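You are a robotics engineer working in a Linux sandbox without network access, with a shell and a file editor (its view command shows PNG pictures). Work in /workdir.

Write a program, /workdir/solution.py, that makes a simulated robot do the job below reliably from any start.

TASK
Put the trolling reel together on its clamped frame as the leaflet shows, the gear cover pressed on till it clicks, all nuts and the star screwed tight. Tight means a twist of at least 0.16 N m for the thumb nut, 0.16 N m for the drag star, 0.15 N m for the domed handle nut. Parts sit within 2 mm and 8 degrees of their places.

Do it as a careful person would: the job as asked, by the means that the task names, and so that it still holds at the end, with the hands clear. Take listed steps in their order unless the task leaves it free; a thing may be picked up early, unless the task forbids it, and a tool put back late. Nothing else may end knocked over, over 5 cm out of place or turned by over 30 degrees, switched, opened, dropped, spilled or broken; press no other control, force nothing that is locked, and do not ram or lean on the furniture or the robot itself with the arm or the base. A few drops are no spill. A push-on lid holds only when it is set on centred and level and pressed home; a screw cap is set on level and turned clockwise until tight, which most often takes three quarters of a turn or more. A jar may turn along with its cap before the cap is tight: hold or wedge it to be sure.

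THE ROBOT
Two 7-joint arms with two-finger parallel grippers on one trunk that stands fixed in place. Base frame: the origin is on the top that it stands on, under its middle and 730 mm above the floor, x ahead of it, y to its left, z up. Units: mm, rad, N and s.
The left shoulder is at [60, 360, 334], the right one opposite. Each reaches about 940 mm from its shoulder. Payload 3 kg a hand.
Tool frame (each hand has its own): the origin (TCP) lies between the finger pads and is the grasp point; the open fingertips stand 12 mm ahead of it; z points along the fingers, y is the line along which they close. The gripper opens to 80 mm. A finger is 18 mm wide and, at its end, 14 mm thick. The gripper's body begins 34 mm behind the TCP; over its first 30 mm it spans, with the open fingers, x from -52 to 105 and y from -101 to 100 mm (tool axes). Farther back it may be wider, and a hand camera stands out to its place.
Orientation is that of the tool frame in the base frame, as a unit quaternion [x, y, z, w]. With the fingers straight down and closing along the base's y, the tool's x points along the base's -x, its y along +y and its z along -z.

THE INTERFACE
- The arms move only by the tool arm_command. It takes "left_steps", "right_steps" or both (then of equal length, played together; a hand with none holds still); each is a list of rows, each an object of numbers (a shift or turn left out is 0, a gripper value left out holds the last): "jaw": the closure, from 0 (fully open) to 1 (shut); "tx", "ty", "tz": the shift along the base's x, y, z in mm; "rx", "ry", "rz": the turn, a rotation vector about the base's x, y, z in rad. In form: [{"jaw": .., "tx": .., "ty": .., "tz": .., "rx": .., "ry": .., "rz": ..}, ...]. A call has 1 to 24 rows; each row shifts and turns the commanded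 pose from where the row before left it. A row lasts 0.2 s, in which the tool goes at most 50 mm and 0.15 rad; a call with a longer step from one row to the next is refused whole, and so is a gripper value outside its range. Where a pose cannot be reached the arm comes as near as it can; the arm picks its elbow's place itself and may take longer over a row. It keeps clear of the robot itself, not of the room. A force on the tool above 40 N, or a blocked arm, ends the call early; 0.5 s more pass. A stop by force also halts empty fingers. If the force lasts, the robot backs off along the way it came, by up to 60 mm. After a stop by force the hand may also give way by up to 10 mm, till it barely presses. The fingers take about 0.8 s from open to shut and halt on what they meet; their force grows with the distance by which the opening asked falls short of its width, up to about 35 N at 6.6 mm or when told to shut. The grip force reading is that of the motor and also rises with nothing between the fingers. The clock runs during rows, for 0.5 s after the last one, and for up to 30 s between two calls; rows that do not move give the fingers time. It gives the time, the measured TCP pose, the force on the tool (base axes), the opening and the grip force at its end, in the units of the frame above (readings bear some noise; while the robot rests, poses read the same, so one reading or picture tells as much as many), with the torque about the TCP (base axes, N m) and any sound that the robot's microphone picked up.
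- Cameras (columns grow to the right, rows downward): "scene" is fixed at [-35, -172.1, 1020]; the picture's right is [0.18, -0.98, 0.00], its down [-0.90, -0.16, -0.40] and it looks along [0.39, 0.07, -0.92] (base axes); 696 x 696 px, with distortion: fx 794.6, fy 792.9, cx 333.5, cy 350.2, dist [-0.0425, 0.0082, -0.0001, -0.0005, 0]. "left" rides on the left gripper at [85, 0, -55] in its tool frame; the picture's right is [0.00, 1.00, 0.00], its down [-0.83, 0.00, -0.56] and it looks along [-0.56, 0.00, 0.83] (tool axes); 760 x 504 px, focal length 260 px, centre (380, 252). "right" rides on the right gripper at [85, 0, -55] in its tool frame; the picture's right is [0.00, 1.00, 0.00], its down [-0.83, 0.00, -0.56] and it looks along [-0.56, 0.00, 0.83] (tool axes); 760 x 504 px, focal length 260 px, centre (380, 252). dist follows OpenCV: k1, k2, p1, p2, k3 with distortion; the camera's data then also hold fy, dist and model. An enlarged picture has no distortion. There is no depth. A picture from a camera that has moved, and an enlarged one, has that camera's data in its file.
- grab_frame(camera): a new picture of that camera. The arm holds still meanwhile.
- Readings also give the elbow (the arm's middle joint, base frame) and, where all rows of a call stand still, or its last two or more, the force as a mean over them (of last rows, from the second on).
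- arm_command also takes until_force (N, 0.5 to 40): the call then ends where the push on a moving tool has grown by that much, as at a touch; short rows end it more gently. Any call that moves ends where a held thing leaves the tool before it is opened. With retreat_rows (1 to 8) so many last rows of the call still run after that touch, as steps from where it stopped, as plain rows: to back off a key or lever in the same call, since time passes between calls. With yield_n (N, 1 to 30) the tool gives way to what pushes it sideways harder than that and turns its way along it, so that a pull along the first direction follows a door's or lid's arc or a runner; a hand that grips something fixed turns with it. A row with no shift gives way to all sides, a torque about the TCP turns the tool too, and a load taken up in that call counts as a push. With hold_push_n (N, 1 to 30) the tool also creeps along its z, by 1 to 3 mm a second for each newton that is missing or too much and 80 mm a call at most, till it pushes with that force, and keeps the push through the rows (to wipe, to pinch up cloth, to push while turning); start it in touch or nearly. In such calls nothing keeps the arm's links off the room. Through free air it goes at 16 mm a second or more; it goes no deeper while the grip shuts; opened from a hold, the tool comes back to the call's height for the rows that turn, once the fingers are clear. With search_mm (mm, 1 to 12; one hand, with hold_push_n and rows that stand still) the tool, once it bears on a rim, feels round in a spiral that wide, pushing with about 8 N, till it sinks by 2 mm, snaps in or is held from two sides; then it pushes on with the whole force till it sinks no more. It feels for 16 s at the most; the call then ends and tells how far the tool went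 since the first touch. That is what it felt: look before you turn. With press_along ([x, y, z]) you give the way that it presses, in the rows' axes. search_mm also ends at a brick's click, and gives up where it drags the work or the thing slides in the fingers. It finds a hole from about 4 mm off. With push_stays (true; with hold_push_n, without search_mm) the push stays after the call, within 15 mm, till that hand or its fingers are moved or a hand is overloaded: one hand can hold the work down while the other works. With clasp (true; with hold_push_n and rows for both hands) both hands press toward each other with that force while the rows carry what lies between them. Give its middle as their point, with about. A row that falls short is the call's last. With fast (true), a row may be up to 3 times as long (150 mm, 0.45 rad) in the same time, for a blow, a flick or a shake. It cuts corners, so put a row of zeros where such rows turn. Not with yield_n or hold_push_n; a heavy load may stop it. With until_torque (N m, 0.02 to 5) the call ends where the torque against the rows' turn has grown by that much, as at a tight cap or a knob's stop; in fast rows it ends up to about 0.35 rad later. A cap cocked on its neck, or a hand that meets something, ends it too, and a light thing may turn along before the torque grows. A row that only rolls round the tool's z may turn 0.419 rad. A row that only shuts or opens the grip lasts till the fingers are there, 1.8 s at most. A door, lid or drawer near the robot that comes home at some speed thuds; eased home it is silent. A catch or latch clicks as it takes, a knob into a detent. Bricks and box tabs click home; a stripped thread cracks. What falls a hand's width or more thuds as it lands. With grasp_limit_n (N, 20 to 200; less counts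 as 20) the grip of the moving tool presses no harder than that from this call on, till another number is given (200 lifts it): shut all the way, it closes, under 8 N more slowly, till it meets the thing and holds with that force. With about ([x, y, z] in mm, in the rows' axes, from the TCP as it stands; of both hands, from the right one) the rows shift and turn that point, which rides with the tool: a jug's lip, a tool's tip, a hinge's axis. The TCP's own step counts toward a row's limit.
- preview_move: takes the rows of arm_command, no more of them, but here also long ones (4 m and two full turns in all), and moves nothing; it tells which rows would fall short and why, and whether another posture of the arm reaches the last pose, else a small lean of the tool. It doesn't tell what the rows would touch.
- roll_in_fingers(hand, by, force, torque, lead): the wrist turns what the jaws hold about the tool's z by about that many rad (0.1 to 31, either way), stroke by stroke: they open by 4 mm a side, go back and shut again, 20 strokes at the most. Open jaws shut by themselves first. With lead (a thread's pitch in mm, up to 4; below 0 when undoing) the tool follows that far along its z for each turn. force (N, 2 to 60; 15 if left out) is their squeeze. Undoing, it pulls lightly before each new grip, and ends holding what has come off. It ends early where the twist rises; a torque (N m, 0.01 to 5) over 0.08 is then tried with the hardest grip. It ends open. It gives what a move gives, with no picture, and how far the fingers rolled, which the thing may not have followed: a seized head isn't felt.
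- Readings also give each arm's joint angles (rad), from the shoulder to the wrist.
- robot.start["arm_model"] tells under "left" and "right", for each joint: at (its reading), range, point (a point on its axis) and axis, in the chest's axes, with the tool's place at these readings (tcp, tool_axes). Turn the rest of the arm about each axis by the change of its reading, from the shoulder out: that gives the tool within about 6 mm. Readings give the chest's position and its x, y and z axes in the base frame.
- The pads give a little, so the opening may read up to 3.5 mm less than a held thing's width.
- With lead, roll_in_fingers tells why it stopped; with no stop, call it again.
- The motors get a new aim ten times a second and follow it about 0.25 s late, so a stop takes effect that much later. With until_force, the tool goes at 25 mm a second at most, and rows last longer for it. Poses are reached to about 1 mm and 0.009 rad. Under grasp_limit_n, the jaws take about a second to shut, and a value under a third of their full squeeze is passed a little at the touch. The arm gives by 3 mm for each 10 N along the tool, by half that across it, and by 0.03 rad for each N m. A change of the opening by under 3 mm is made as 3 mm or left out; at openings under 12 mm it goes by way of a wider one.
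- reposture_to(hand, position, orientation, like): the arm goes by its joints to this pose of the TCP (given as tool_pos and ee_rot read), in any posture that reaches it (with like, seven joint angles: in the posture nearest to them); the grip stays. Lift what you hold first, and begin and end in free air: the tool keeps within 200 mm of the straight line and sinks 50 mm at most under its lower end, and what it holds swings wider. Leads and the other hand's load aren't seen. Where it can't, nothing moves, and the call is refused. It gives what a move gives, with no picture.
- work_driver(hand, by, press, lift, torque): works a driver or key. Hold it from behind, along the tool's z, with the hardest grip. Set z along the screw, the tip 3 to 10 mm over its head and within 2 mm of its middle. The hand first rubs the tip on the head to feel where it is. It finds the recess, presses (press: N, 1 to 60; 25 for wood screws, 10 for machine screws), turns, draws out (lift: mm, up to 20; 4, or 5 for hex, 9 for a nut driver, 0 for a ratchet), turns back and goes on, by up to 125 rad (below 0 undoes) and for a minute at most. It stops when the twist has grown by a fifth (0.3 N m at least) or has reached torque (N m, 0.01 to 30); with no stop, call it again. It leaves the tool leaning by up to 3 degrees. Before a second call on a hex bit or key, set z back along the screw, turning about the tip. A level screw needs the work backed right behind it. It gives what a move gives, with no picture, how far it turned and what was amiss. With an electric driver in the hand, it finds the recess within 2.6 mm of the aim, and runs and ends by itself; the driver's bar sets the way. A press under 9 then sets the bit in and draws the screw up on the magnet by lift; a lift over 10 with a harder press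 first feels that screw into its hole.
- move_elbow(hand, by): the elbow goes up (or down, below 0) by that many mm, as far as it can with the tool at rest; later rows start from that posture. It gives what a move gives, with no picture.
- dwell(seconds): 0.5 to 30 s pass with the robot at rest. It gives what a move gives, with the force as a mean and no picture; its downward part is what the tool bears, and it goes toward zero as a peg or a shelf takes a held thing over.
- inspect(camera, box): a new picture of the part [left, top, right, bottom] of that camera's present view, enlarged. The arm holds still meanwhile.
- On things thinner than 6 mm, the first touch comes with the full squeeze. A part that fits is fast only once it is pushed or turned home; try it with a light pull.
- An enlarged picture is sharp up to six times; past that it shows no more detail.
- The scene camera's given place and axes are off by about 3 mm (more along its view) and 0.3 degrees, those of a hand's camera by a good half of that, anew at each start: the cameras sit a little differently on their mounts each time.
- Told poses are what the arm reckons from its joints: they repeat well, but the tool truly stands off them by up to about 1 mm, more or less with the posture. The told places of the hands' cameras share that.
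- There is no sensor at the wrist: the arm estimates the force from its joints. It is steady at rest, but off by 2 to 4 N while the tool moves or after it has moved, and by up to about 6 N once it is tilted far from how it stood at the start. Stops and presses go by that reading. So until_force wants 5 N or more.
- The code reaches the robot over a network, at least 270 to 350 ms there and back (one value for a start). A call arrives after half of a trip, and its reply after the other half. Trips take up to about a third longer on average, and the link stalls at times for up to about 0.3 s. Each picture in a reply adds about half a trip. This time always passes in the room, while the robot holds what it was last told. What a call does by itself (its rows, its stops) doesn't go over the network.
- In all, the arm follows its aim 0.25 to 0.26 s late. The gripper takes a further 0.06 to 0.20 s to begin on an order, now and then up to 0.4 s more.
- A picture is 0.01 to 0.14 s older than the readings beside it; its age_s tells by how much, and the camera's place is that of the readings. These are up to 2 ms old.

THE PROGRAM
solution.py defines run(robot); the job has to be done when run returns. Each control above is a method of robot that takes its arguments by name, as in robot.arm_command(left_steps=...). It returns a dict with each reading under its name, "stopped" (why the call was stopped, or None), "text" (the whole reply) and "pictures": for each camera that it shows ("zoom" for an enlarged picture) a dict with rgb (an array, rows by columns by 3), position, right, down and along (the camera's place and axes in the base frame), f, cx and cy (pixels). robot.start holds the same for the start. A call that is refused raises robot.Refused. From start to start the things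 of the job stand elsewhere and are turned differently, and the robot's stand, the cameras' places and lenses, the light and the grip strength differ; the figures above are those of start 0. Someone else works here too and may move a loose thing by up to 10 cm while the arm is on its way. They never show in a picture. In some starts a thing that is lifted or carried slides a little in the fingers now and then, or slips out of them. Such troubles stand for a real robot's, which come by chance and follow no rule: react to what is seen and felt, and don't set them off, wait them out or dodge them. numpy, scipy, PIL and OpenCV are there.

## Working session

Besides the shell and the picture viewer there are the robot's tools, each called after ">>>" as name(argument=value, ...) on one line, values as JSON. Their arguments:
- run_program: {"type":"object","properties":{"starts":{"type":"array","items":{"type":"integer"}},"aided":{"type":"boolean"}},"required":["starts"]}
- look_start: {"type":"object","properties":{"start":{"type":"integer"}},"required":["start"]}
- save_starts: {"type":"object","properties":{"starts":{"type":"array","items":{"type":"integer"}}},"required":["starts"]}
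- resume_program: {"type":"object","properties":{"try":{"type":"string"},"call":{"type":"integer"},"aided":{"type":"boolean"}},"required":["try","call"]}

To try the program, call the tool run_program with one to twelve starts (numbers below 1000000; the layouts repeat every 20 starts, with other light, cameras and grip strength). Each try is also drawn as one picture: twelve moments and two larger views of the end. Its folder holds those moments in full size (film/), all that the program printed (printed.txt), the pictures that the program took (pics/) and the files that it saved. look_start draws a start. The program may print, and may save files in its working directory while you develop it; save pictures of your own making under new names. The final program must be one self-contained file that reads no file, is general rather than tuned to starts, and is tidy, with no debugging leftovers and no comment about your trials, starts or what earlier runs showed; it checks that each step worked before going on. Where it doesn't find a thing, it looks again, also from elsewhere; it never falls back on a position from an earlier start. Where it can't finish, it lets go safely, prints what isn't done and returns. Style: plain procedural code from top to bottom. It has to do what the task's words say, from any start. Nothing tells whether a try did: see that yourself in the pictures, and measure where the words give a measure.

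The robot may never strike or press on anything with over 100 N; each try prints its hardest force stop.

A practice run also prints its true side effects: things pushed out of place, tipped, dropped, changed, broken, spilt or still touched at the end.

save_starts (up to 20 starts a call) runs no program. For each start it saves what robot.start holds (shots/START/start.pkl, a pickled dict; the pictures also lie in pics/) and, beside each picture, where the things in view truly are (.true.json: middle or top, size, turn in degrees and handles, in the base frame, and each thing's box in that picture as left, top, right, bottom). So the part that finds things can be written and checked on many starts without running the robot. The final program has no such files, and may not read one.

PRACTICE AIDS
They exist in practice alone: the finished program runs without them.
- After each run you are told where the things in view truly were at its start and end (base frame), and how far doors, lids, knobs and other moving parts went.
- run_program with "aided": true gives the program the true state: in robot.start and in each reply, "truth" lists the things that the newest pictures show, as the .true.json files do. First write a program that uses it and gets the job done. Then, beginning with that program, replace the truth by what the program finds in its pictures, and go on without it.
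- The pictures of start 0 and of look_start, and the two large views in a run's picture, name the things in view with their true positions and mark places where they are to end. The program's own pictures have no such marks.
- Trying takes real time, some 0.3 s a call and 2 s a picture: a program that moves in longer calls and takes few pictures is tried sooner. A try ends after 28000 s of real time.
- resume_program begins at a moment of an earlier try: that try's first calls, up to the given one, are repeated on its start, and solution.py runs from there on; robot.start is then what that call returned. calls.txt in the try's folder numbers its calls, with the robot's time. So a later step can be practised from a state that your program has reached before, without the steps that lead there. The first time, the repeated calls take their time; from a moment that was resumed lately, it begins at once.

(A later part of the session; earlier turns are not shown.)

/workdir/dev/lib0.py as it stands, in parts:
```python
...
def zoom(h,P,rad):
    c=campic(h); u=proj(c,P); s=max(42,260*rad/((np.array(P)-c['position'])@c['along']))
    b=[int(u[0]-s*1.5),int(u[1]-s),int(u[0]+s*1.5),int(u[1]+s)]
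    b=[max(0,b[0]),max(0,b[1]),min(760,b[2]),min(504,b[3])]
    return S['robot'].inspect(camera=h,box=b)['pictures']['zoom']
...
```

View /workdir/v/a.png

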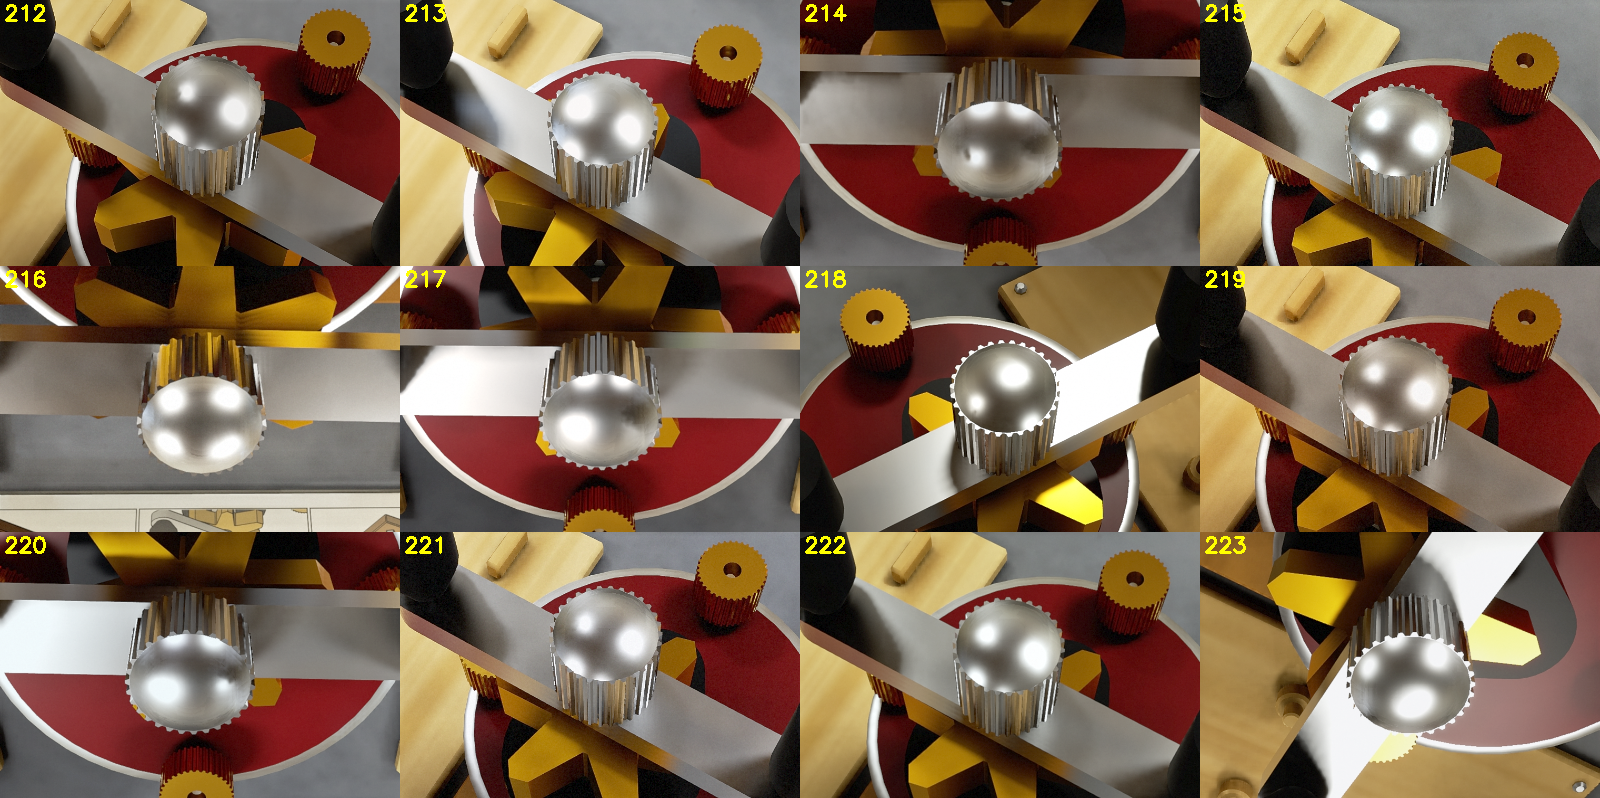

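View /workdir/v/b.png

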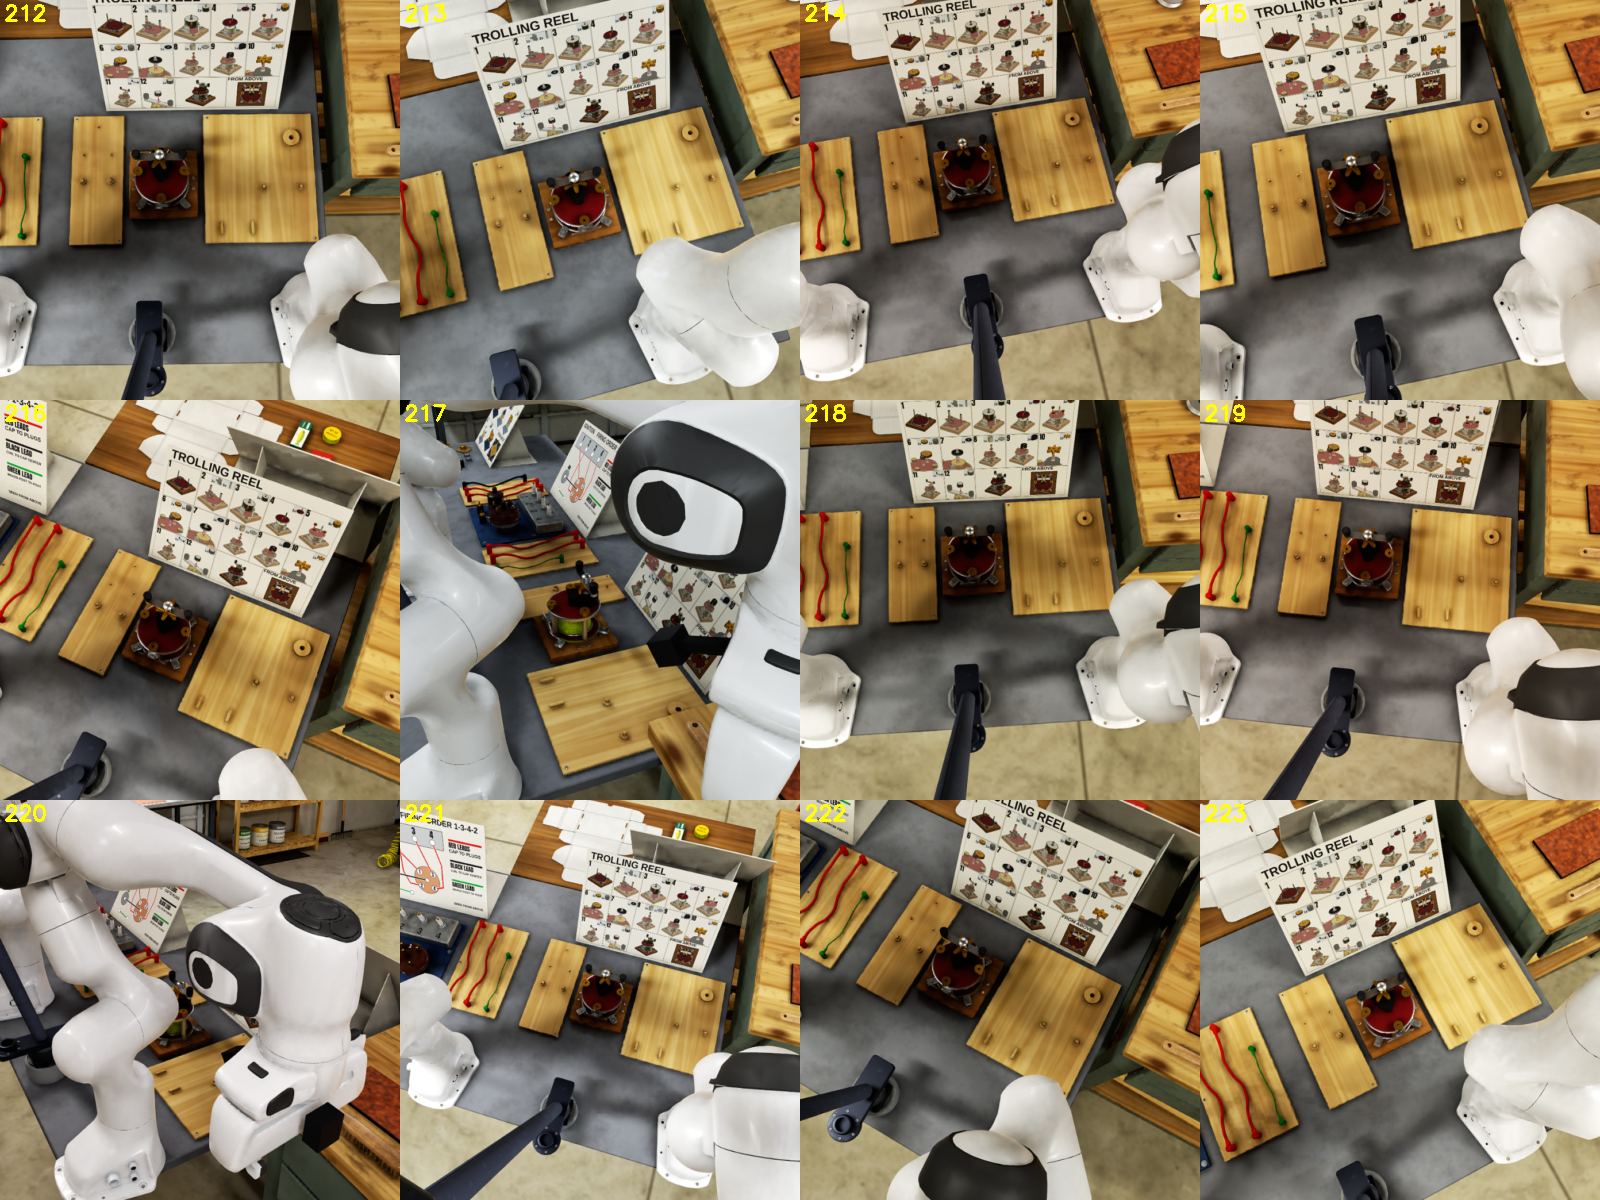

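>>> run_program(starts=[224,225,226,227,228,229,230,231], aided=false)

```text
start 224: the program ran to its end; ended at 2416 s after 1193 calls; force stops 0; side effects: none; picture: runs/041_start224/film.png
truly, at the start (base frame, mm): reel pillar middle [415.0, 100.0, 36.0], turned -90.0 degrees; reel pillar middle [415.0, 165.0, 36.0], turned -90.0 degrees; reel foot middle [497.0, 223.0, 28.0], turned 19.0 degrees; wound reel spool middle [450.0, -330.0, 56.0], turned -90.0 degrees; reel head plate middle [449.0, -188.0, 43.0], turned -88.0 degrees; small pinion middle [472.0, 74.0, 15.0], turned -116.0 degrees; main gear middle [330.0, -347.0, 19.0], turned -90.0 degrees; black drag washer middle [350.0, 100.0, 19.0], turned -90.0 degrees; steel washer middle [244.0, 103.0, 9.0], turned -90.0 degrees; white spacer sleeve middle [343.0, -202.0, 16.0], turned 174.0 degrees; reel handle middle [230.0, 4.0, 15.0], turned 86.0 degrees; thumb nut middle [240.0, -107.0, 7.0], turned -99.0 degrees; thumb nut middle [288.0, 161.0, 15.0], turned 179.0 degrees; gear cover middle [325.0, -142.0, 20.0], turned 77.0 degrees; drag star middle [330.0, -260.0, 19.0], turned -90.0 degrees; domed handle nut middle [133.0, -218.0, 9.0], turned 158.0 degrees
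truly, at the end (base frame, mm): reel pillar middle [349.0, 24.0, 58.0], turned -68.0 degrees; reel pillar middle [349.0, -76.0, 58.0], turned -68.0 degrees; reel foot middle [284.0, -25.0, 58.0], turned -90.0 degrees; wound reel spool middle [340.0, -25.0, 67.0], turned 0.0 degrees; reel head plate middle [340.0, -25.0, 121.0], turned -90.0 degrees; small pinion middle [340.0, -25.0, 101.0], turned -111.0 degrees; reel handle middle [370.0, -25.0, 156.0], turned -91.0 degrees; thumb nut middle [349.0, 25.0, 101.0], turned -119.0 degrees; thumb nut middle [289.0, -25.0, 101.0], turned 159.0 degrees; thumb nut middle [349.0, -75.0, 101.0], turned -150.0 degrees; gear cover middle [362.0, -25.0, 106.0], turned -89.0 degrees; drag star middle [370.0, -25.0, 133.0], turned -46.0 degrees; domed handle nut middle [370.0, -25.0, 155.0], turned -179.0 degrees; wire brush middle [370.0, -620.0, 170.0], turned -88.0 degrees; rusty steel plate middle [490.0, -620.0, 154.0], turned -87.0 degrees; upper left island bench drawer middle [513.0, -770.0, 33.0], slid to 0.0 (shut 0.0, open 360.0)
truly, parts that move: upper left island bench drawer slides from 0 (shut) to 360 (open) mm: 0 at the start, 0 to 0 on the way, 0 at the end
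The reel is put together.

start 225: the program ran to its end; ended at 2120 s after 1059 calls; force stops 0; side effects: none; picture: runs/041_start225/film.png
truly, at the start (base frame, mm): reel pillar middle [415.0, 100.0, 36.0], turned -90.0 degrees; reel pillar middle [415.0, 165.0, 36.0], turned -90.0 degrees; reel foot middle [345.0, 214.0, 28.0], turned -178.0 degrees; wound reel spool middle [463.0, -356.0, 54.0], turned 14.0 degrees; reel head plate middle [448.0, -201.0, 43.0], turned -91.0 degrees; small pinion middle [187.0, -76.0, 7.0], turned -105.0 degrees; main gear middle [330.0, -347.0, 19.0], turned -90.0 degrees; black drag washer middle [350.0, 100.0, 19.0], turned -90.0 degrees; steel washer middle [350.0, 165.0, 18.0], turned -90.0 degrees; white spacer sleeve middle [100.0, -58.0, 8.0], turned -168.0 degrees; reel handle middle [170.0, 63.0, 15.0], turned -105.0 degrees; thumb nut middle [261.0, 132.0, 15.0], turned 64.0 degrees; thumb nut middle [479.0, 111.0, 15.0], turned 99.0 degrees; thumb nut middle [195.0, -35.0, 7.0], turned -79.0 degrees; gear cover middle [185.0, -199.0, 17.0], turned 169.0 degrees; drag star middle [330.0, -260.0, 19.0], turned -90.0 degrees
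truly, at the end (base frame, mm): reel pillar middle [349.0, 25.0, 58.0], turned -71.0 degrees; reel pillar middle [349.0, -75.0, 58.0], turned -97.0 degrees; reel foot middle [284.0, -25.0, 58.0], turned -90.0 degrees; wound reel spool middle [340.0, -25.0, 67.0], turned 60.0 degrees; reel head plate middle [340.0, -25.0, 121.0], turned -90.0 degrees; white spacer sleeve middle [370.0, -24.0, 119.0], turned -12.0 degrees; reel handle middle [370.0, -25.0, 156.0], turned -91.0 degrees; thumb nut middle [289.0, -25.0, 101.0], turned 21.0 degrees; thumb nut middle [349.0, 25.0, 101.0], turned 63.0 degrees; thumb nut middle [349.0, -75.0, 101.0], turned 180.0 degrees; gear cover middle [362.0, -25.0, 106.0], turned -90.0 degrees; drag star middle [370.0, -25.0, 133.0], turned -79.0 degrees; domed handle nut middle [370.0, -25.0, 155.0], turned 38.0 degrees; wire brush middle [370.0, -620.0, 170.0], turned -88.0 degrees
The reel is put together.

start 226: the program ran to its end; ended at 2808 s after 1377 calls; force stops 0; side effects: none; picture: runs/041_start226/film.png
truly, at the start (base frame, mm): reel pillar middle [415.0, -300.0, 36.0], turned -90.0 degrees; reel pillar middle [415.0, -235.0, 36.0], turned -90.0 degrees; reel foot middle [196.0, -369.0, 28.0], turned -169.0 degrees; wound reel spool middle [450.0, -730.0, 56.0], turned -90.0 degrees; reel head plate middle [444.0, -564.0, 43.0], turned -87.0 degrees; small pinion middle [233.0, -492.0, 7.0], turned 178.0 degrees; main gear middle [330.0, -747.0, 19.0], turned -90.0 degrees; black drag washer middle [350.0, -300.0, 19.0], turned -90.0 degrees; steel washer middle [262.0, -238.0, 9.0], turned -96.0 degrees; white spacer sleeve middle [149.0, -638.0, 8.0], turned -161.0 degrees;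 reel handle middle [232.0, -769.0, 23.0], turned 134.0 degrees; thumb nut middle [238.0, -299.0, 15.0], turned -28.0 degrees; thumb nut middle [459.0, -259.0, 15.0], turned -43.0 degrees; thumb nut middle [496.0, -166.0, 7.0], turned -173.0 degrees; gear cover middle [107.0, -528.0, 12.0], turned 82.0 degrees; drag star middle [330.0, -660.0, 19.0], turned -90.0 degrees
truly, at the end (base frame, mm): reel pillar middle [349.0, -475.0, 58.0], turned -117.0 degrees; reel pillar middle [349.0, -374.0, 58.0], turned -31.0 degrees; reel foot middle [284.0, -425.0, 58.0], turned -90.0 degrees; wound reel spool middle [340.0, -425.0, 67.0], turned -42.0 degrees; reel head plate middle [340.0, -425.0, 121.0], turned -90.0 degrees; black drag washer middle [370.0, -425.0, 107.0], turned -119.0 degrees; reel handle middle [371.0, -425.0, 156.0], turned -92.0 degrees; thumb nut middle [349.0, -475.0, 101.0], turned -136.0 degrees; thumb nut middle [349.0, -375.0, 101.0], turned 4.0 degrees; thumb nut middle [289.0, -425.0, 101.0], turned -180.0 degrees; gear cover middle [362.0, -425.0, 106.0], turned -91.0 degrees; drag star middle [370.0, -425.0, 133.0], turned -62.0 degrees; domed handle nut middle [370.0, -425.0, 155.0], turned 138.0 degrees
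Setback: there is no clear way for the hand.
The reel is put together.

start 227: the program ran to its end; ended at 2265 s after 1134 calls; force stops 0; side effects: none; picture: runs/041_start227/film.png
truly, at the start (base frame, mm): reel pillar middle [415.0, 100.0, 36.0], turned -90.0 degrees; reel pillar middle [415.0, 165.0, 36.0], turned -90.0 degrees; reel foot middle [207.0, -10.0, 28.0], turned 140.0 degrees; wound reel spool middle [450.0, -330.0, 56.0], turned -90.0 degrees; reel head plate middle [444.0, -181.0, 43.0], turned -87.0 degrees; small pinion middle [194.0, 200.0, 7.0], turned 133.0 degrees; main gear middle [330.0, -347.0, 19.0], turned -90.0 degrees; black drag washer middle [350.0, 100.0, 19.0], turned -90.0 degrees; steel washer middle [248.0, 141.0, 9.0], turned -56.0 degrees; white spacer sleeve middle [99.0, -194.0, 8.0], turned 36.0 degrees; reel handle middle [162.0, -115.0, 15.0], turned 115.0 degrees; thumb nut middle [145.0, 144.0, 7.0], turned -38.0 degrees; thumb nut middle [77.0, 171.0, 7.0], turned -178.0 degrees; thumb nut middle [137.0, 30.0, 7.0], turned -106.0 degrees; gear cover middle [309.0, -134.0, 20.0], turned -133.0 degrees; drag star middle [330.0, -260.0, 19.0], turned -90.0 degrees
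truly, at the end (base frame, mm): reel foot middle [284.0, -25.0, 58.0], turned -90.0 degrees; reel head plate middle [340.0, -25.0, 121.0], turned -90.0 degrees; white spacer sleeve middle [371.0, -25.0, 119.0], turned 114.0 degrees; reel handle middle [370.0, -25.0, 156.0], turned -90.0 degrees; thumb nut middle [349.0, 25.0, 101.0], turned -88.0 degrees; thumb nut middle [289.0, -25.0, 101.0], turned 167.0 degrees; thumb nut middle [349.0, -75.0, 101.0], turned 162.0 degrees; gear cover middle [362.0, -25.0, 106.0], turned -89.0 degrees; drag star middle [370.0, -25.0, 133.0], turned -79.0 degrees; domed handle nut middle [370.0, -25.0, 155.0], turned 11.0 degrees; wire brush middle [370.0, -620.0, 170.0], turned -88.0 degrees
Setback: the handle is not where it was seen.
The reel is put together.

start 228: the program ran to its end; ended at 2490 s after 1267 calls; force stops 0; side effects: none; picture: runs/041_start228/film.png
truly, at the start (base frame, mm): reel pillar middle [415.0, 100.0, 36.0], turned -90.0 degrees; reel pillar middle [415.0, 165.0, 36.0], turned -90.0 degrees; reel foot middle [467.0, 47.0, 28.0], turned -111.0 degrees; wound reel spool middle [450.0, -330.0, 56.0], turned -90.0 degrees; reel head plate middle [445.0, -193.0, 43.0], turned -90.0 degrees; small pinion middle [403.0, 226.0, 7.0], turned -6.0 degrees; main gear middle [330.0, -347.0, 19.0], turned -90.0 degrees; black drag washer middle [350.0, 100.0, 19.0], turned -90.0 degrees; steel washer middle [293.0, 138.0, 9.0], turned -115.0 degrees; white spacer sleeve middle [116.0, -65.0, 8.0], turned -30.0 degrees; reel handle middle [218.0, -140.0, 23.0], turned -170.0 degrees; thumb nut middle [114.0, -196.0, 7.0], turned -135.0 degrees; thumb nut middle [220.0, 4.0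, 7.0], turned -24.0 degrees; thumb nut middle [456.0, -82.0, 7.0], turned -7.0 degrees; gear cover middle [332.0, -165.0, 20.0], turned -90.0 degrees; drag star middle [330.0, -260.0, 19.0], turned -90.0 degrees
truly, at the end (base frame, mm): reel pillar middle [349.0, 25.0, 58.0], turned -67.0 degrees; reel pillar middle [348.0, -75.0, 58.0], turned -126.0 degrees; reel foot middle [284.0, -25.0, 58.0], turned -90.0 degrees; wound reel spool middle [340.0, -25.0, 67.0], turned -17.0 degrees; reel head plate middle [340.0, -25.0, 121.0], turned -90.0 degrees; white spacer sleeve middle [370.0, -25.0, 119.0], turned -7.0 degrees; reel handle middle [370.0, -25.0, 156.0], turned -91.0 degrees; thumb nut middle [349.0, 25.0, 101.0], turned -87.0 degrees; thumb nut middle [349.0, -75.0, 101.0], turned -163.0 degrees; thumb nut middle [289.0, -25.0, 101.0], turned 0.0 degrees; gear cover middle [362.0, -25.0, 106.0], turned -90.0 degrees; drag star middle [370.0, -25.0, 133.0], turned -35.0 degrees; domed handle nut middle [370.0, -25.0, 155.0], turned 51.0 degrees; wire brush middle [370.0, -620.0, 170.0], turned -88.0 degrees
Setback: the hand was stopped: stopped in row 4 (left hand): the held thing left the tool; the commanded pose is now the measured one.
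Setback: the handle did not come with the hand.
Setback: the hand was stopped: stopped in row 5 (left hand): the held thing left the tool; the commanded pose is now the measured one.
The reel is put together.

start 229: the program ran to its end; ended at 2801 s after 1309 calls; force stops 0; side effects: none; picture: runs/041_start229/film.png
truly, at the start (base frame, mm): reel pillar middle [415.0, 100.0, 36.0], turned -90.0 degrees; reel pillar middle [415.0, 165.0, 36.0], turned -90.0 degrees; reel foot middle [476.0, -88.0, 28.0], turned -26.0 degrees; wound reel spool middle [450.0, -330.0, 56.0], turned -90.0 degrees; reel head plate middle [445.0, -193.0, 43.0], turned -90.0 degrees; small pinion middle [322.0, 226.0, 7.0], turned 22.0 degrees; main gear middle [330.0, -347.0, 19.0], turned -90.0 degrees; black drag washer middle [350.0, 100.0, 19.0], turned -90.0 degrees; steel washer middle [350.0, 165.0, 18.0], turned -90.0 degrees; white spacer sleeve middle [319.0, -190.0, 16.0], turned -12.0 degrees; reel handle middle [228.0, -157.0, 31.0], turned -102.0 degrees; thumb nut middle [379.0, 251.0, 11.0], turned -1.0 degrees; thumb nut middle [492.0, 11.0, 7.0], turned 159.0 degrees; thumb nut middle [118.0, -127.0, 7.0], turned 32.0 degrees; gear cover middle [162.0, -46.0, 12.0], turned -69.0 degrees; drag star middle [330.0, -260.0, 19.0], turned -90.0 degrees
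truly, at the end (base frame, mm): reel pillar middle [349.0, 26.0, 58.0], turned -119.0 degrees; reel pillar middle [349.0, -76.0, 58.0], turned -92.0 degrees; reel foot middle [283.0, -25.0, 58.0], turned -90.0 degrees; wound reel spool middle [340.0, -25.0, 67.0], turned -165.0 degrees; reel head plate middle [341.0, -25.0, 121.0], turned -90.0 degrees; black drag washer middle [370.0, -26.0, 107.0], turned -147.0 degrees; steel washer middle [370.0, -25.0, 110.0], turned -139.0 degrees; reel handle middle [370.0, -26.0, 156.0], turned -91.0 degrees; thumb nut middle [349.0, -75.0, 101.0], turned 149.0 degrees; thumb nut middle [289.0, -25.0, 101.0], turned -18.0 degrees; thumb nut middle [349.0, 25.0, 101.0], turned -173.0 degrees; gear cover middle [363.0, -25.0, 106.0], turned -90.0 degrees; drag star middle [371.0, -25.0, 133.0], turned -92.0 degrees; domed handle nut middle [371.0, -25.0, 155.0], turned 32.0 degrees; wire brush middle [370.0, -620.0, 170.0], turned -88.0 degrees
Setback: the hand was stopped: stopped in row 3 (right hand): the held thing left the tool; the commanded pose is now the measured one.
Setback: the domed nut does not go on.
The reel is put together.

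start 230: the program ran to its end; ended at 2798 s after 1376 calls; force stops 0; side effects: none; picture: runs/041_start230/film.png
truly, at the start (base frame, mm): reel pillar middle [415.0, -300.0, 36.0], turned -90.0 degrees; reel pillar middle [415.0, -235.0, 36.0], turned -90.0 degrees; reel foot middle [480.0, -459.0, 28.0], turned 79.0 degrees; wound reel spool middle [450.0, -730.0, 56.0], turned -90.0 degrees; reel head plate middle [449.0, -595.0, 43.0], turned -91.0 degrees; small pinion middle [266.0, -211.0, 15.0], turned -151.0 degrees; main gear middle [330.0, -747.0, 19.0], turned -90.0 degrees; black drag washer middle [350.0, -300.0, 19.0], turned -90.0 degrees; steel washer middle [287.0, -260.0, 9.0], turned -117.0 degrees; white spacer sleeve middle [269.0, -692.0, 16.0], turned -157.0 degrees; reel handle middle [282.0, -600.0, 17.0], turned 82.0 degrees; thumb nut middle [130.0, -482.0, 7.0], turned 142.0 degrees; thumb nut middle [131.0, -195.0, 7.0], turned -70.0 degrees; thumb nut middle [176.0, -448.0, 7.0], turned -106.0 degrees; gear cover middle [98.0, -645.0, 12.0], turned 140.0 degrees; drag star middle [331.0, -659.0, 19.0], turned -90.0 degrees
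truly, at the end (base frame, mm): reel pillar middle [349.0, -475.0, 58.0], turned -84.0 degrees; reel pillar middle [349.0, -375.0, 58.0], turned -138.0 degrees; reel foot middle [283.0, -425.0, 58.0], turned -90.0 degrees; wound reel spool middle [340.0, -425.0, 67.0], turned -43.0 degrees; reel head plate middle [340.0, -425.0, 121.0], turned -90.0 degrees; reel handle middle [371.0, -425.0, 156.0], turned -91.0 degrees; thumb nut middle [349.0, -475.0, 101.0], turned 134.0 degrees; thumb nut middle [289.0, -425.0, 101.0], turned -58.0 degrees; thumb nut middle [349.0, -375.0, 101.0], turned -66.0 degrees; gear cover middle [362.0, -425.0, 106.0], turned -92.0 degrees; drag star middle [370.0, -425.0, 133.0], turned -66.0 degrees; domed handle nut middle [370.0, -425.0, 155.0], turned 13.0 degrees
Setback: the pinion does not go on.
Setback: the pinion does not go on.
The reel is put together.

start 231: the program ran to its end; ended at 2926 s after 1519 calls; force stops 0; side effects: none; picture: runs/041_start231/film.png
truly, at the start (base frame, mm): reel pillar middle [415.0, 100.0, 36.0], turned -90.0 degrees; reel pillar middle [415.0, 165.0, 36.0], turned -90.0 degrees; reel foot middle [484.0, 237.0, 11.0], turned 11.0 degrees; wound reel spool middle [435.0, -357.0, 54.0], turned -93.0 degrees; reel head plate middle [438.0, -212.0, 43.0], turned -93.0 degrees; small pinion middle [473.0, 147.0, 15.0], turned 66.0 degrees; main gear middle [330.0, -347.0, 19.0], turned -90.0 degrees; black drag washer middle [350.0, 100.0, 19.0], turned -90.0 degrees; steel washer middle [288.0, 153.0, 9.0], turned -53.0 degrees; white spacer sleeve middle [221.0, -8.0, 8.0], turned 28.0 degrees; reel handle middle [152.0, -107.0, 15.0], turned 5.0 degrees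; thumb nut middle [262.0, 228.0, 7.0], turned -29.0 degrees; thumb nut middle [66.0, 110.0, 7.0], turned -153.0 degrees; thumb nut middle [464.0, 98.0, 15.0], turned 93.0 degrees; gear cover middle [108.0, -27.0, 12.0], turned -109.0 degrees; drag star middle [330.0, -260.0, 19.0], turned -93.0 degrees
truly, at the end (base frame, mm): reel foot middle [284.0, -25.0, 58.0], turned 90.0 degrees; reel head plate middle [340.0, -25.0, 121.0], turned -90.0 degrees; small pinion middle [340.0, -25.0, 101.0], turned -32.0 degrees; white spacer sleeve middle [371.0, -25.0, 119.0], turned 59.0 degrees; reel handle middle [370.0, -25.0, 156.0], turned -91.0 degrees; thumb nut middle [289.0, -25.0, 101.0], turned -39.0 degrees; thumb nut middle [349.0, -75.0, 101.0], turned -133.0 degrees; thumb nut middle [349.0, 25.0, 101.0], turned -109.0 degrees; gear cover middle [362.0, -25.0, 106.0], turned -88.0 degrees; drag star middle [370.0, -25.0, 133.0], turned -79.0 degrees; domed handle nut middle [370.0, -25.0, 155.0], turned -55.0 degrees; wire brush middle [370.0, -620.0, 170.0], turned -88.0 degrees
Setback: the foot does not come to lie well.
Setback: the foot is not where it was seen.
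Setback: the foot is not where it was seen.
Setback: the hand was stopped: stopped in row 2 (right hand): the held thing left the tool; the commanded pose is now the measured one.
The reel is put together.
```

```bash
cd /workdir; python3 - <<'EOF'
import glob,cv2,numpy as np,re
T=[];S=[]
for n in range(224,232):
    fs=sorted(glob.glob(f'runs/041_start{n}/pics/*.png'),key=lambda f:int(re.match(r'\d+',f.split('/')[-1]).group()))
    im=cv2.resize(cv2.imread(fs[-1]),(400,266));im=(255*(im/255.)**.7).astype(np.uint8);cv2.putText(im,str(n),(4,20),0,.7,(0,255,255),2);T.append(im)
    s=cv2.imread(sorted(glob.glob(f'runs/041_start{n}/film/*'))[-1])[:,120:520].copy();cv2.putText(s,str(n),(4,20),0,.7,(0,255,255),2);S.append(s)
    L=[l.split() for l in open(f'runs/041_start{n}/calls.txt')]
    out=[];prev=-99
    for i,l in enumerate(L):
        if l[3]=='roll_in_fingers':
            if i-prev>10: out.append([])
            out[-1].append(round(float(l[1])-float(L[i-1][1])));prev=i
    print(n,len(fs),out)
cv2.imwrite('v/a.png',np.vstack([np.hstack(T[:4]),np.hstack(S[:4]),np.hstack(T[4:]),np.hstack(S[4:])]))
def sheet(n,lo,hi,out,cols=8):
    fs=sorted(glob.glob(f'runs/041_start{n}/pics/*zoom.png'),key=lambda f:int(re.match(r'\d+',f.split('/')[-1]).group()))[lo:hi]
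    I=[]
    for f in fs:
        im=cv2.resize(cv2.imread(f),(210,140),interpolation=cv2.INTER_AREA);im=(255*(im/255.)**.7).astype(np.uint8);cv2.putText(im,f.split('/')[-1][:-9],(2,14),0,.5,(0,255,255),1);I.append(im)
    I+=[0*I[0]]*(-len(I)%cols)
    cv2.imwrite(out,np.vstack([np.hstack(I[i:i+cols]) for i in range(0,len(I),cols)]))
sheet(230,88,144,'v/b.png');sheet(231,20,92,'v/c.png')
EOF
```

```text
224 150 [[13], [12], [12], [7, 7, 7, 7, 7, 7, 14], [12]]
225 136 [[13], [12], [13], [7, 7, 7, 7, 7, 7, 7, 15], [12]]
226 154 [[7, 13], [12], [7, 7, 7, 7, 7, 7, 7, 7, 15], [13]]
227 147 [[13], [13], [12], [7, 7, 7, 7, 7, 7, 15], [13]]
228 163 [[7, 13], [12], [14], [7, 7, 7, 7, 7, 15], [14]]
229 163 [[13], [12], [12], [7, 7, 7, 7, 7, 7, 15], [12]]
230 158 [[15, 12], [12], [7, 7, 7, 7, 7, 7, 7, 7, 7, 7, 7, 15], [7, 13]]
231 205 [[12], [13], [7, 13], [7, 7, 7, 7, 7, 15], [12]]
```

View /workdir/v/a.png

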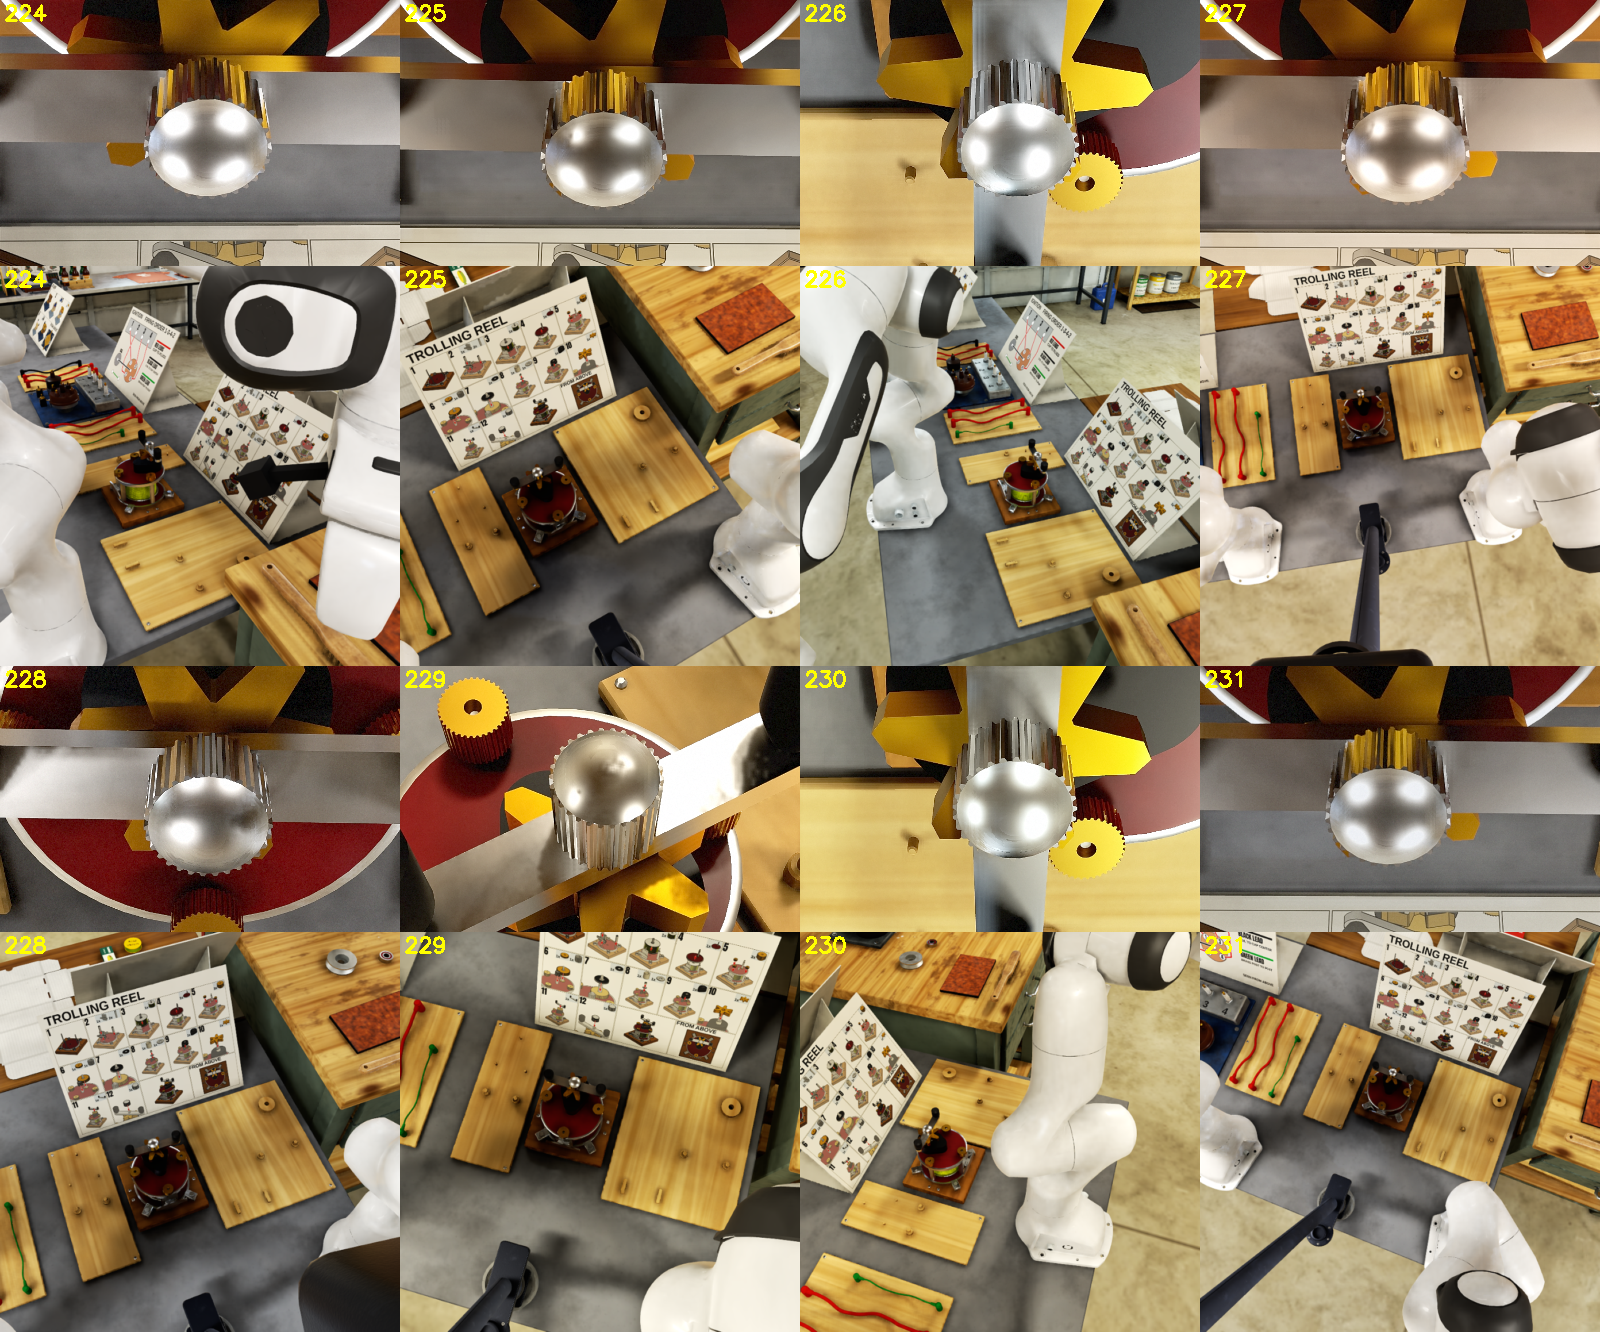

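View /workdir/v/b.png

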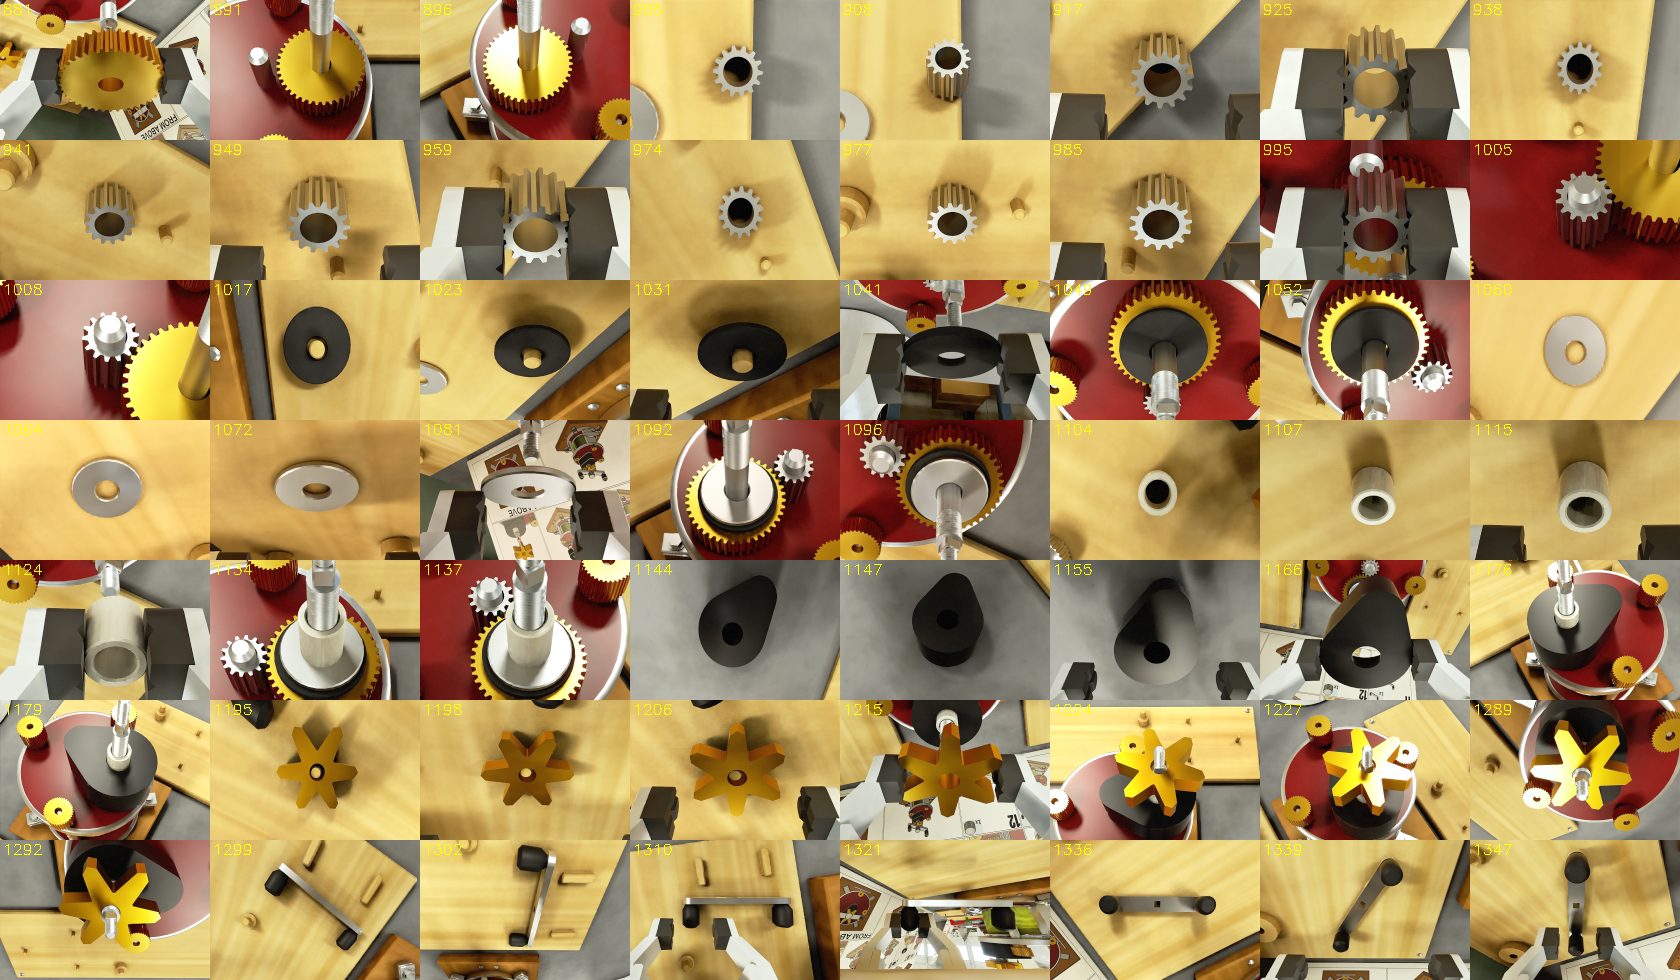

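View /workdir/v/c.png

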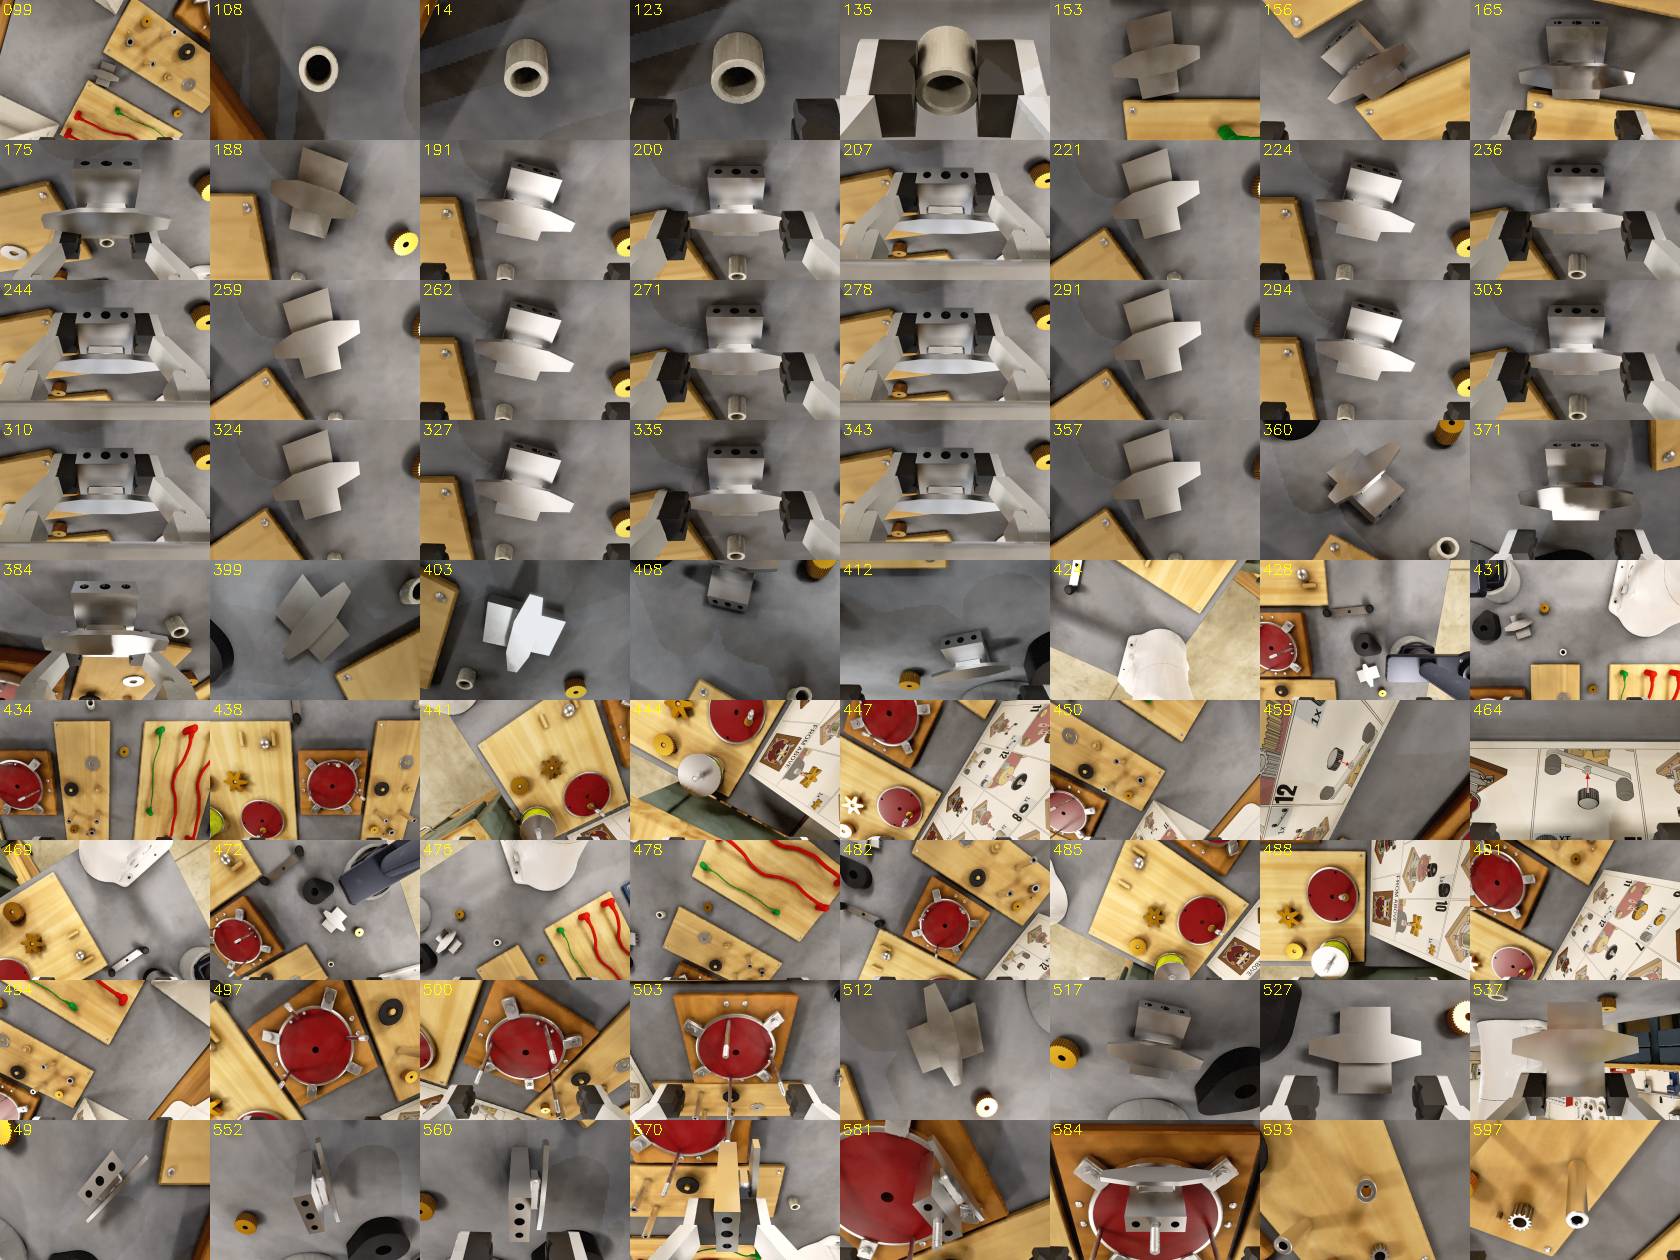

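```bash
cd /workdir; for f in runs/03[1358]_start*/log.txt; do if grep -q -E "screw thumb nut (right|left) pitch-?[1-9]" $f; then echo $f; grep -E "screw thumb nut (right|left) pitch-?[1-9]" $f | cut -c1-100; fi; done
```

```text
runs/033_start110/log.txt
1325 screw thumb nut right pitch15 sweep80 tight=False cpu1.4
1451 screw thumb nut right pitch15 sweep75 tight=False cpu1.0
runs/035_start126/log.txt
1122 screw thumb nut right pitch15 sweep80 tight=False cpu1.0
1242 screw thumb nut right pitch15 sweep80 tight=False cpu0.7
runs/035_start130/log.txt
1055 screw thumb nut right pitch15 sweep75 tight=False cpu1.0
1177 screw thumb nut right pitch15 sweep75 tight=False cpu0.6
1879 screw thumb nut right pitch-10 sweep115 tight=False cpu1.0
1998 screw thumb nut right pitch-10 sweep120 tight=False cpu0.3
runs/035_start146/log.txt
1200 screw thumb nut right pitch15 sweep75 tight=False cpu0.7
1328 screw thumb nut right pitch15 sweep75 tight=False cpu0.6
runs/038_start206/log.txt
1274 screw thumb nut right pitch15 sweep75 tight=False cpu0.6
1396 screw thumb nut right pitch15 sweep75 tight=False cpu0.6
runs/038_start210/log.txt
2463 screw thumb nut right pitch15 sweep75 tight=False cpu0.8
2597 screw thumb nut right pitch15 sweep70 tight=False cpu0.6
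```

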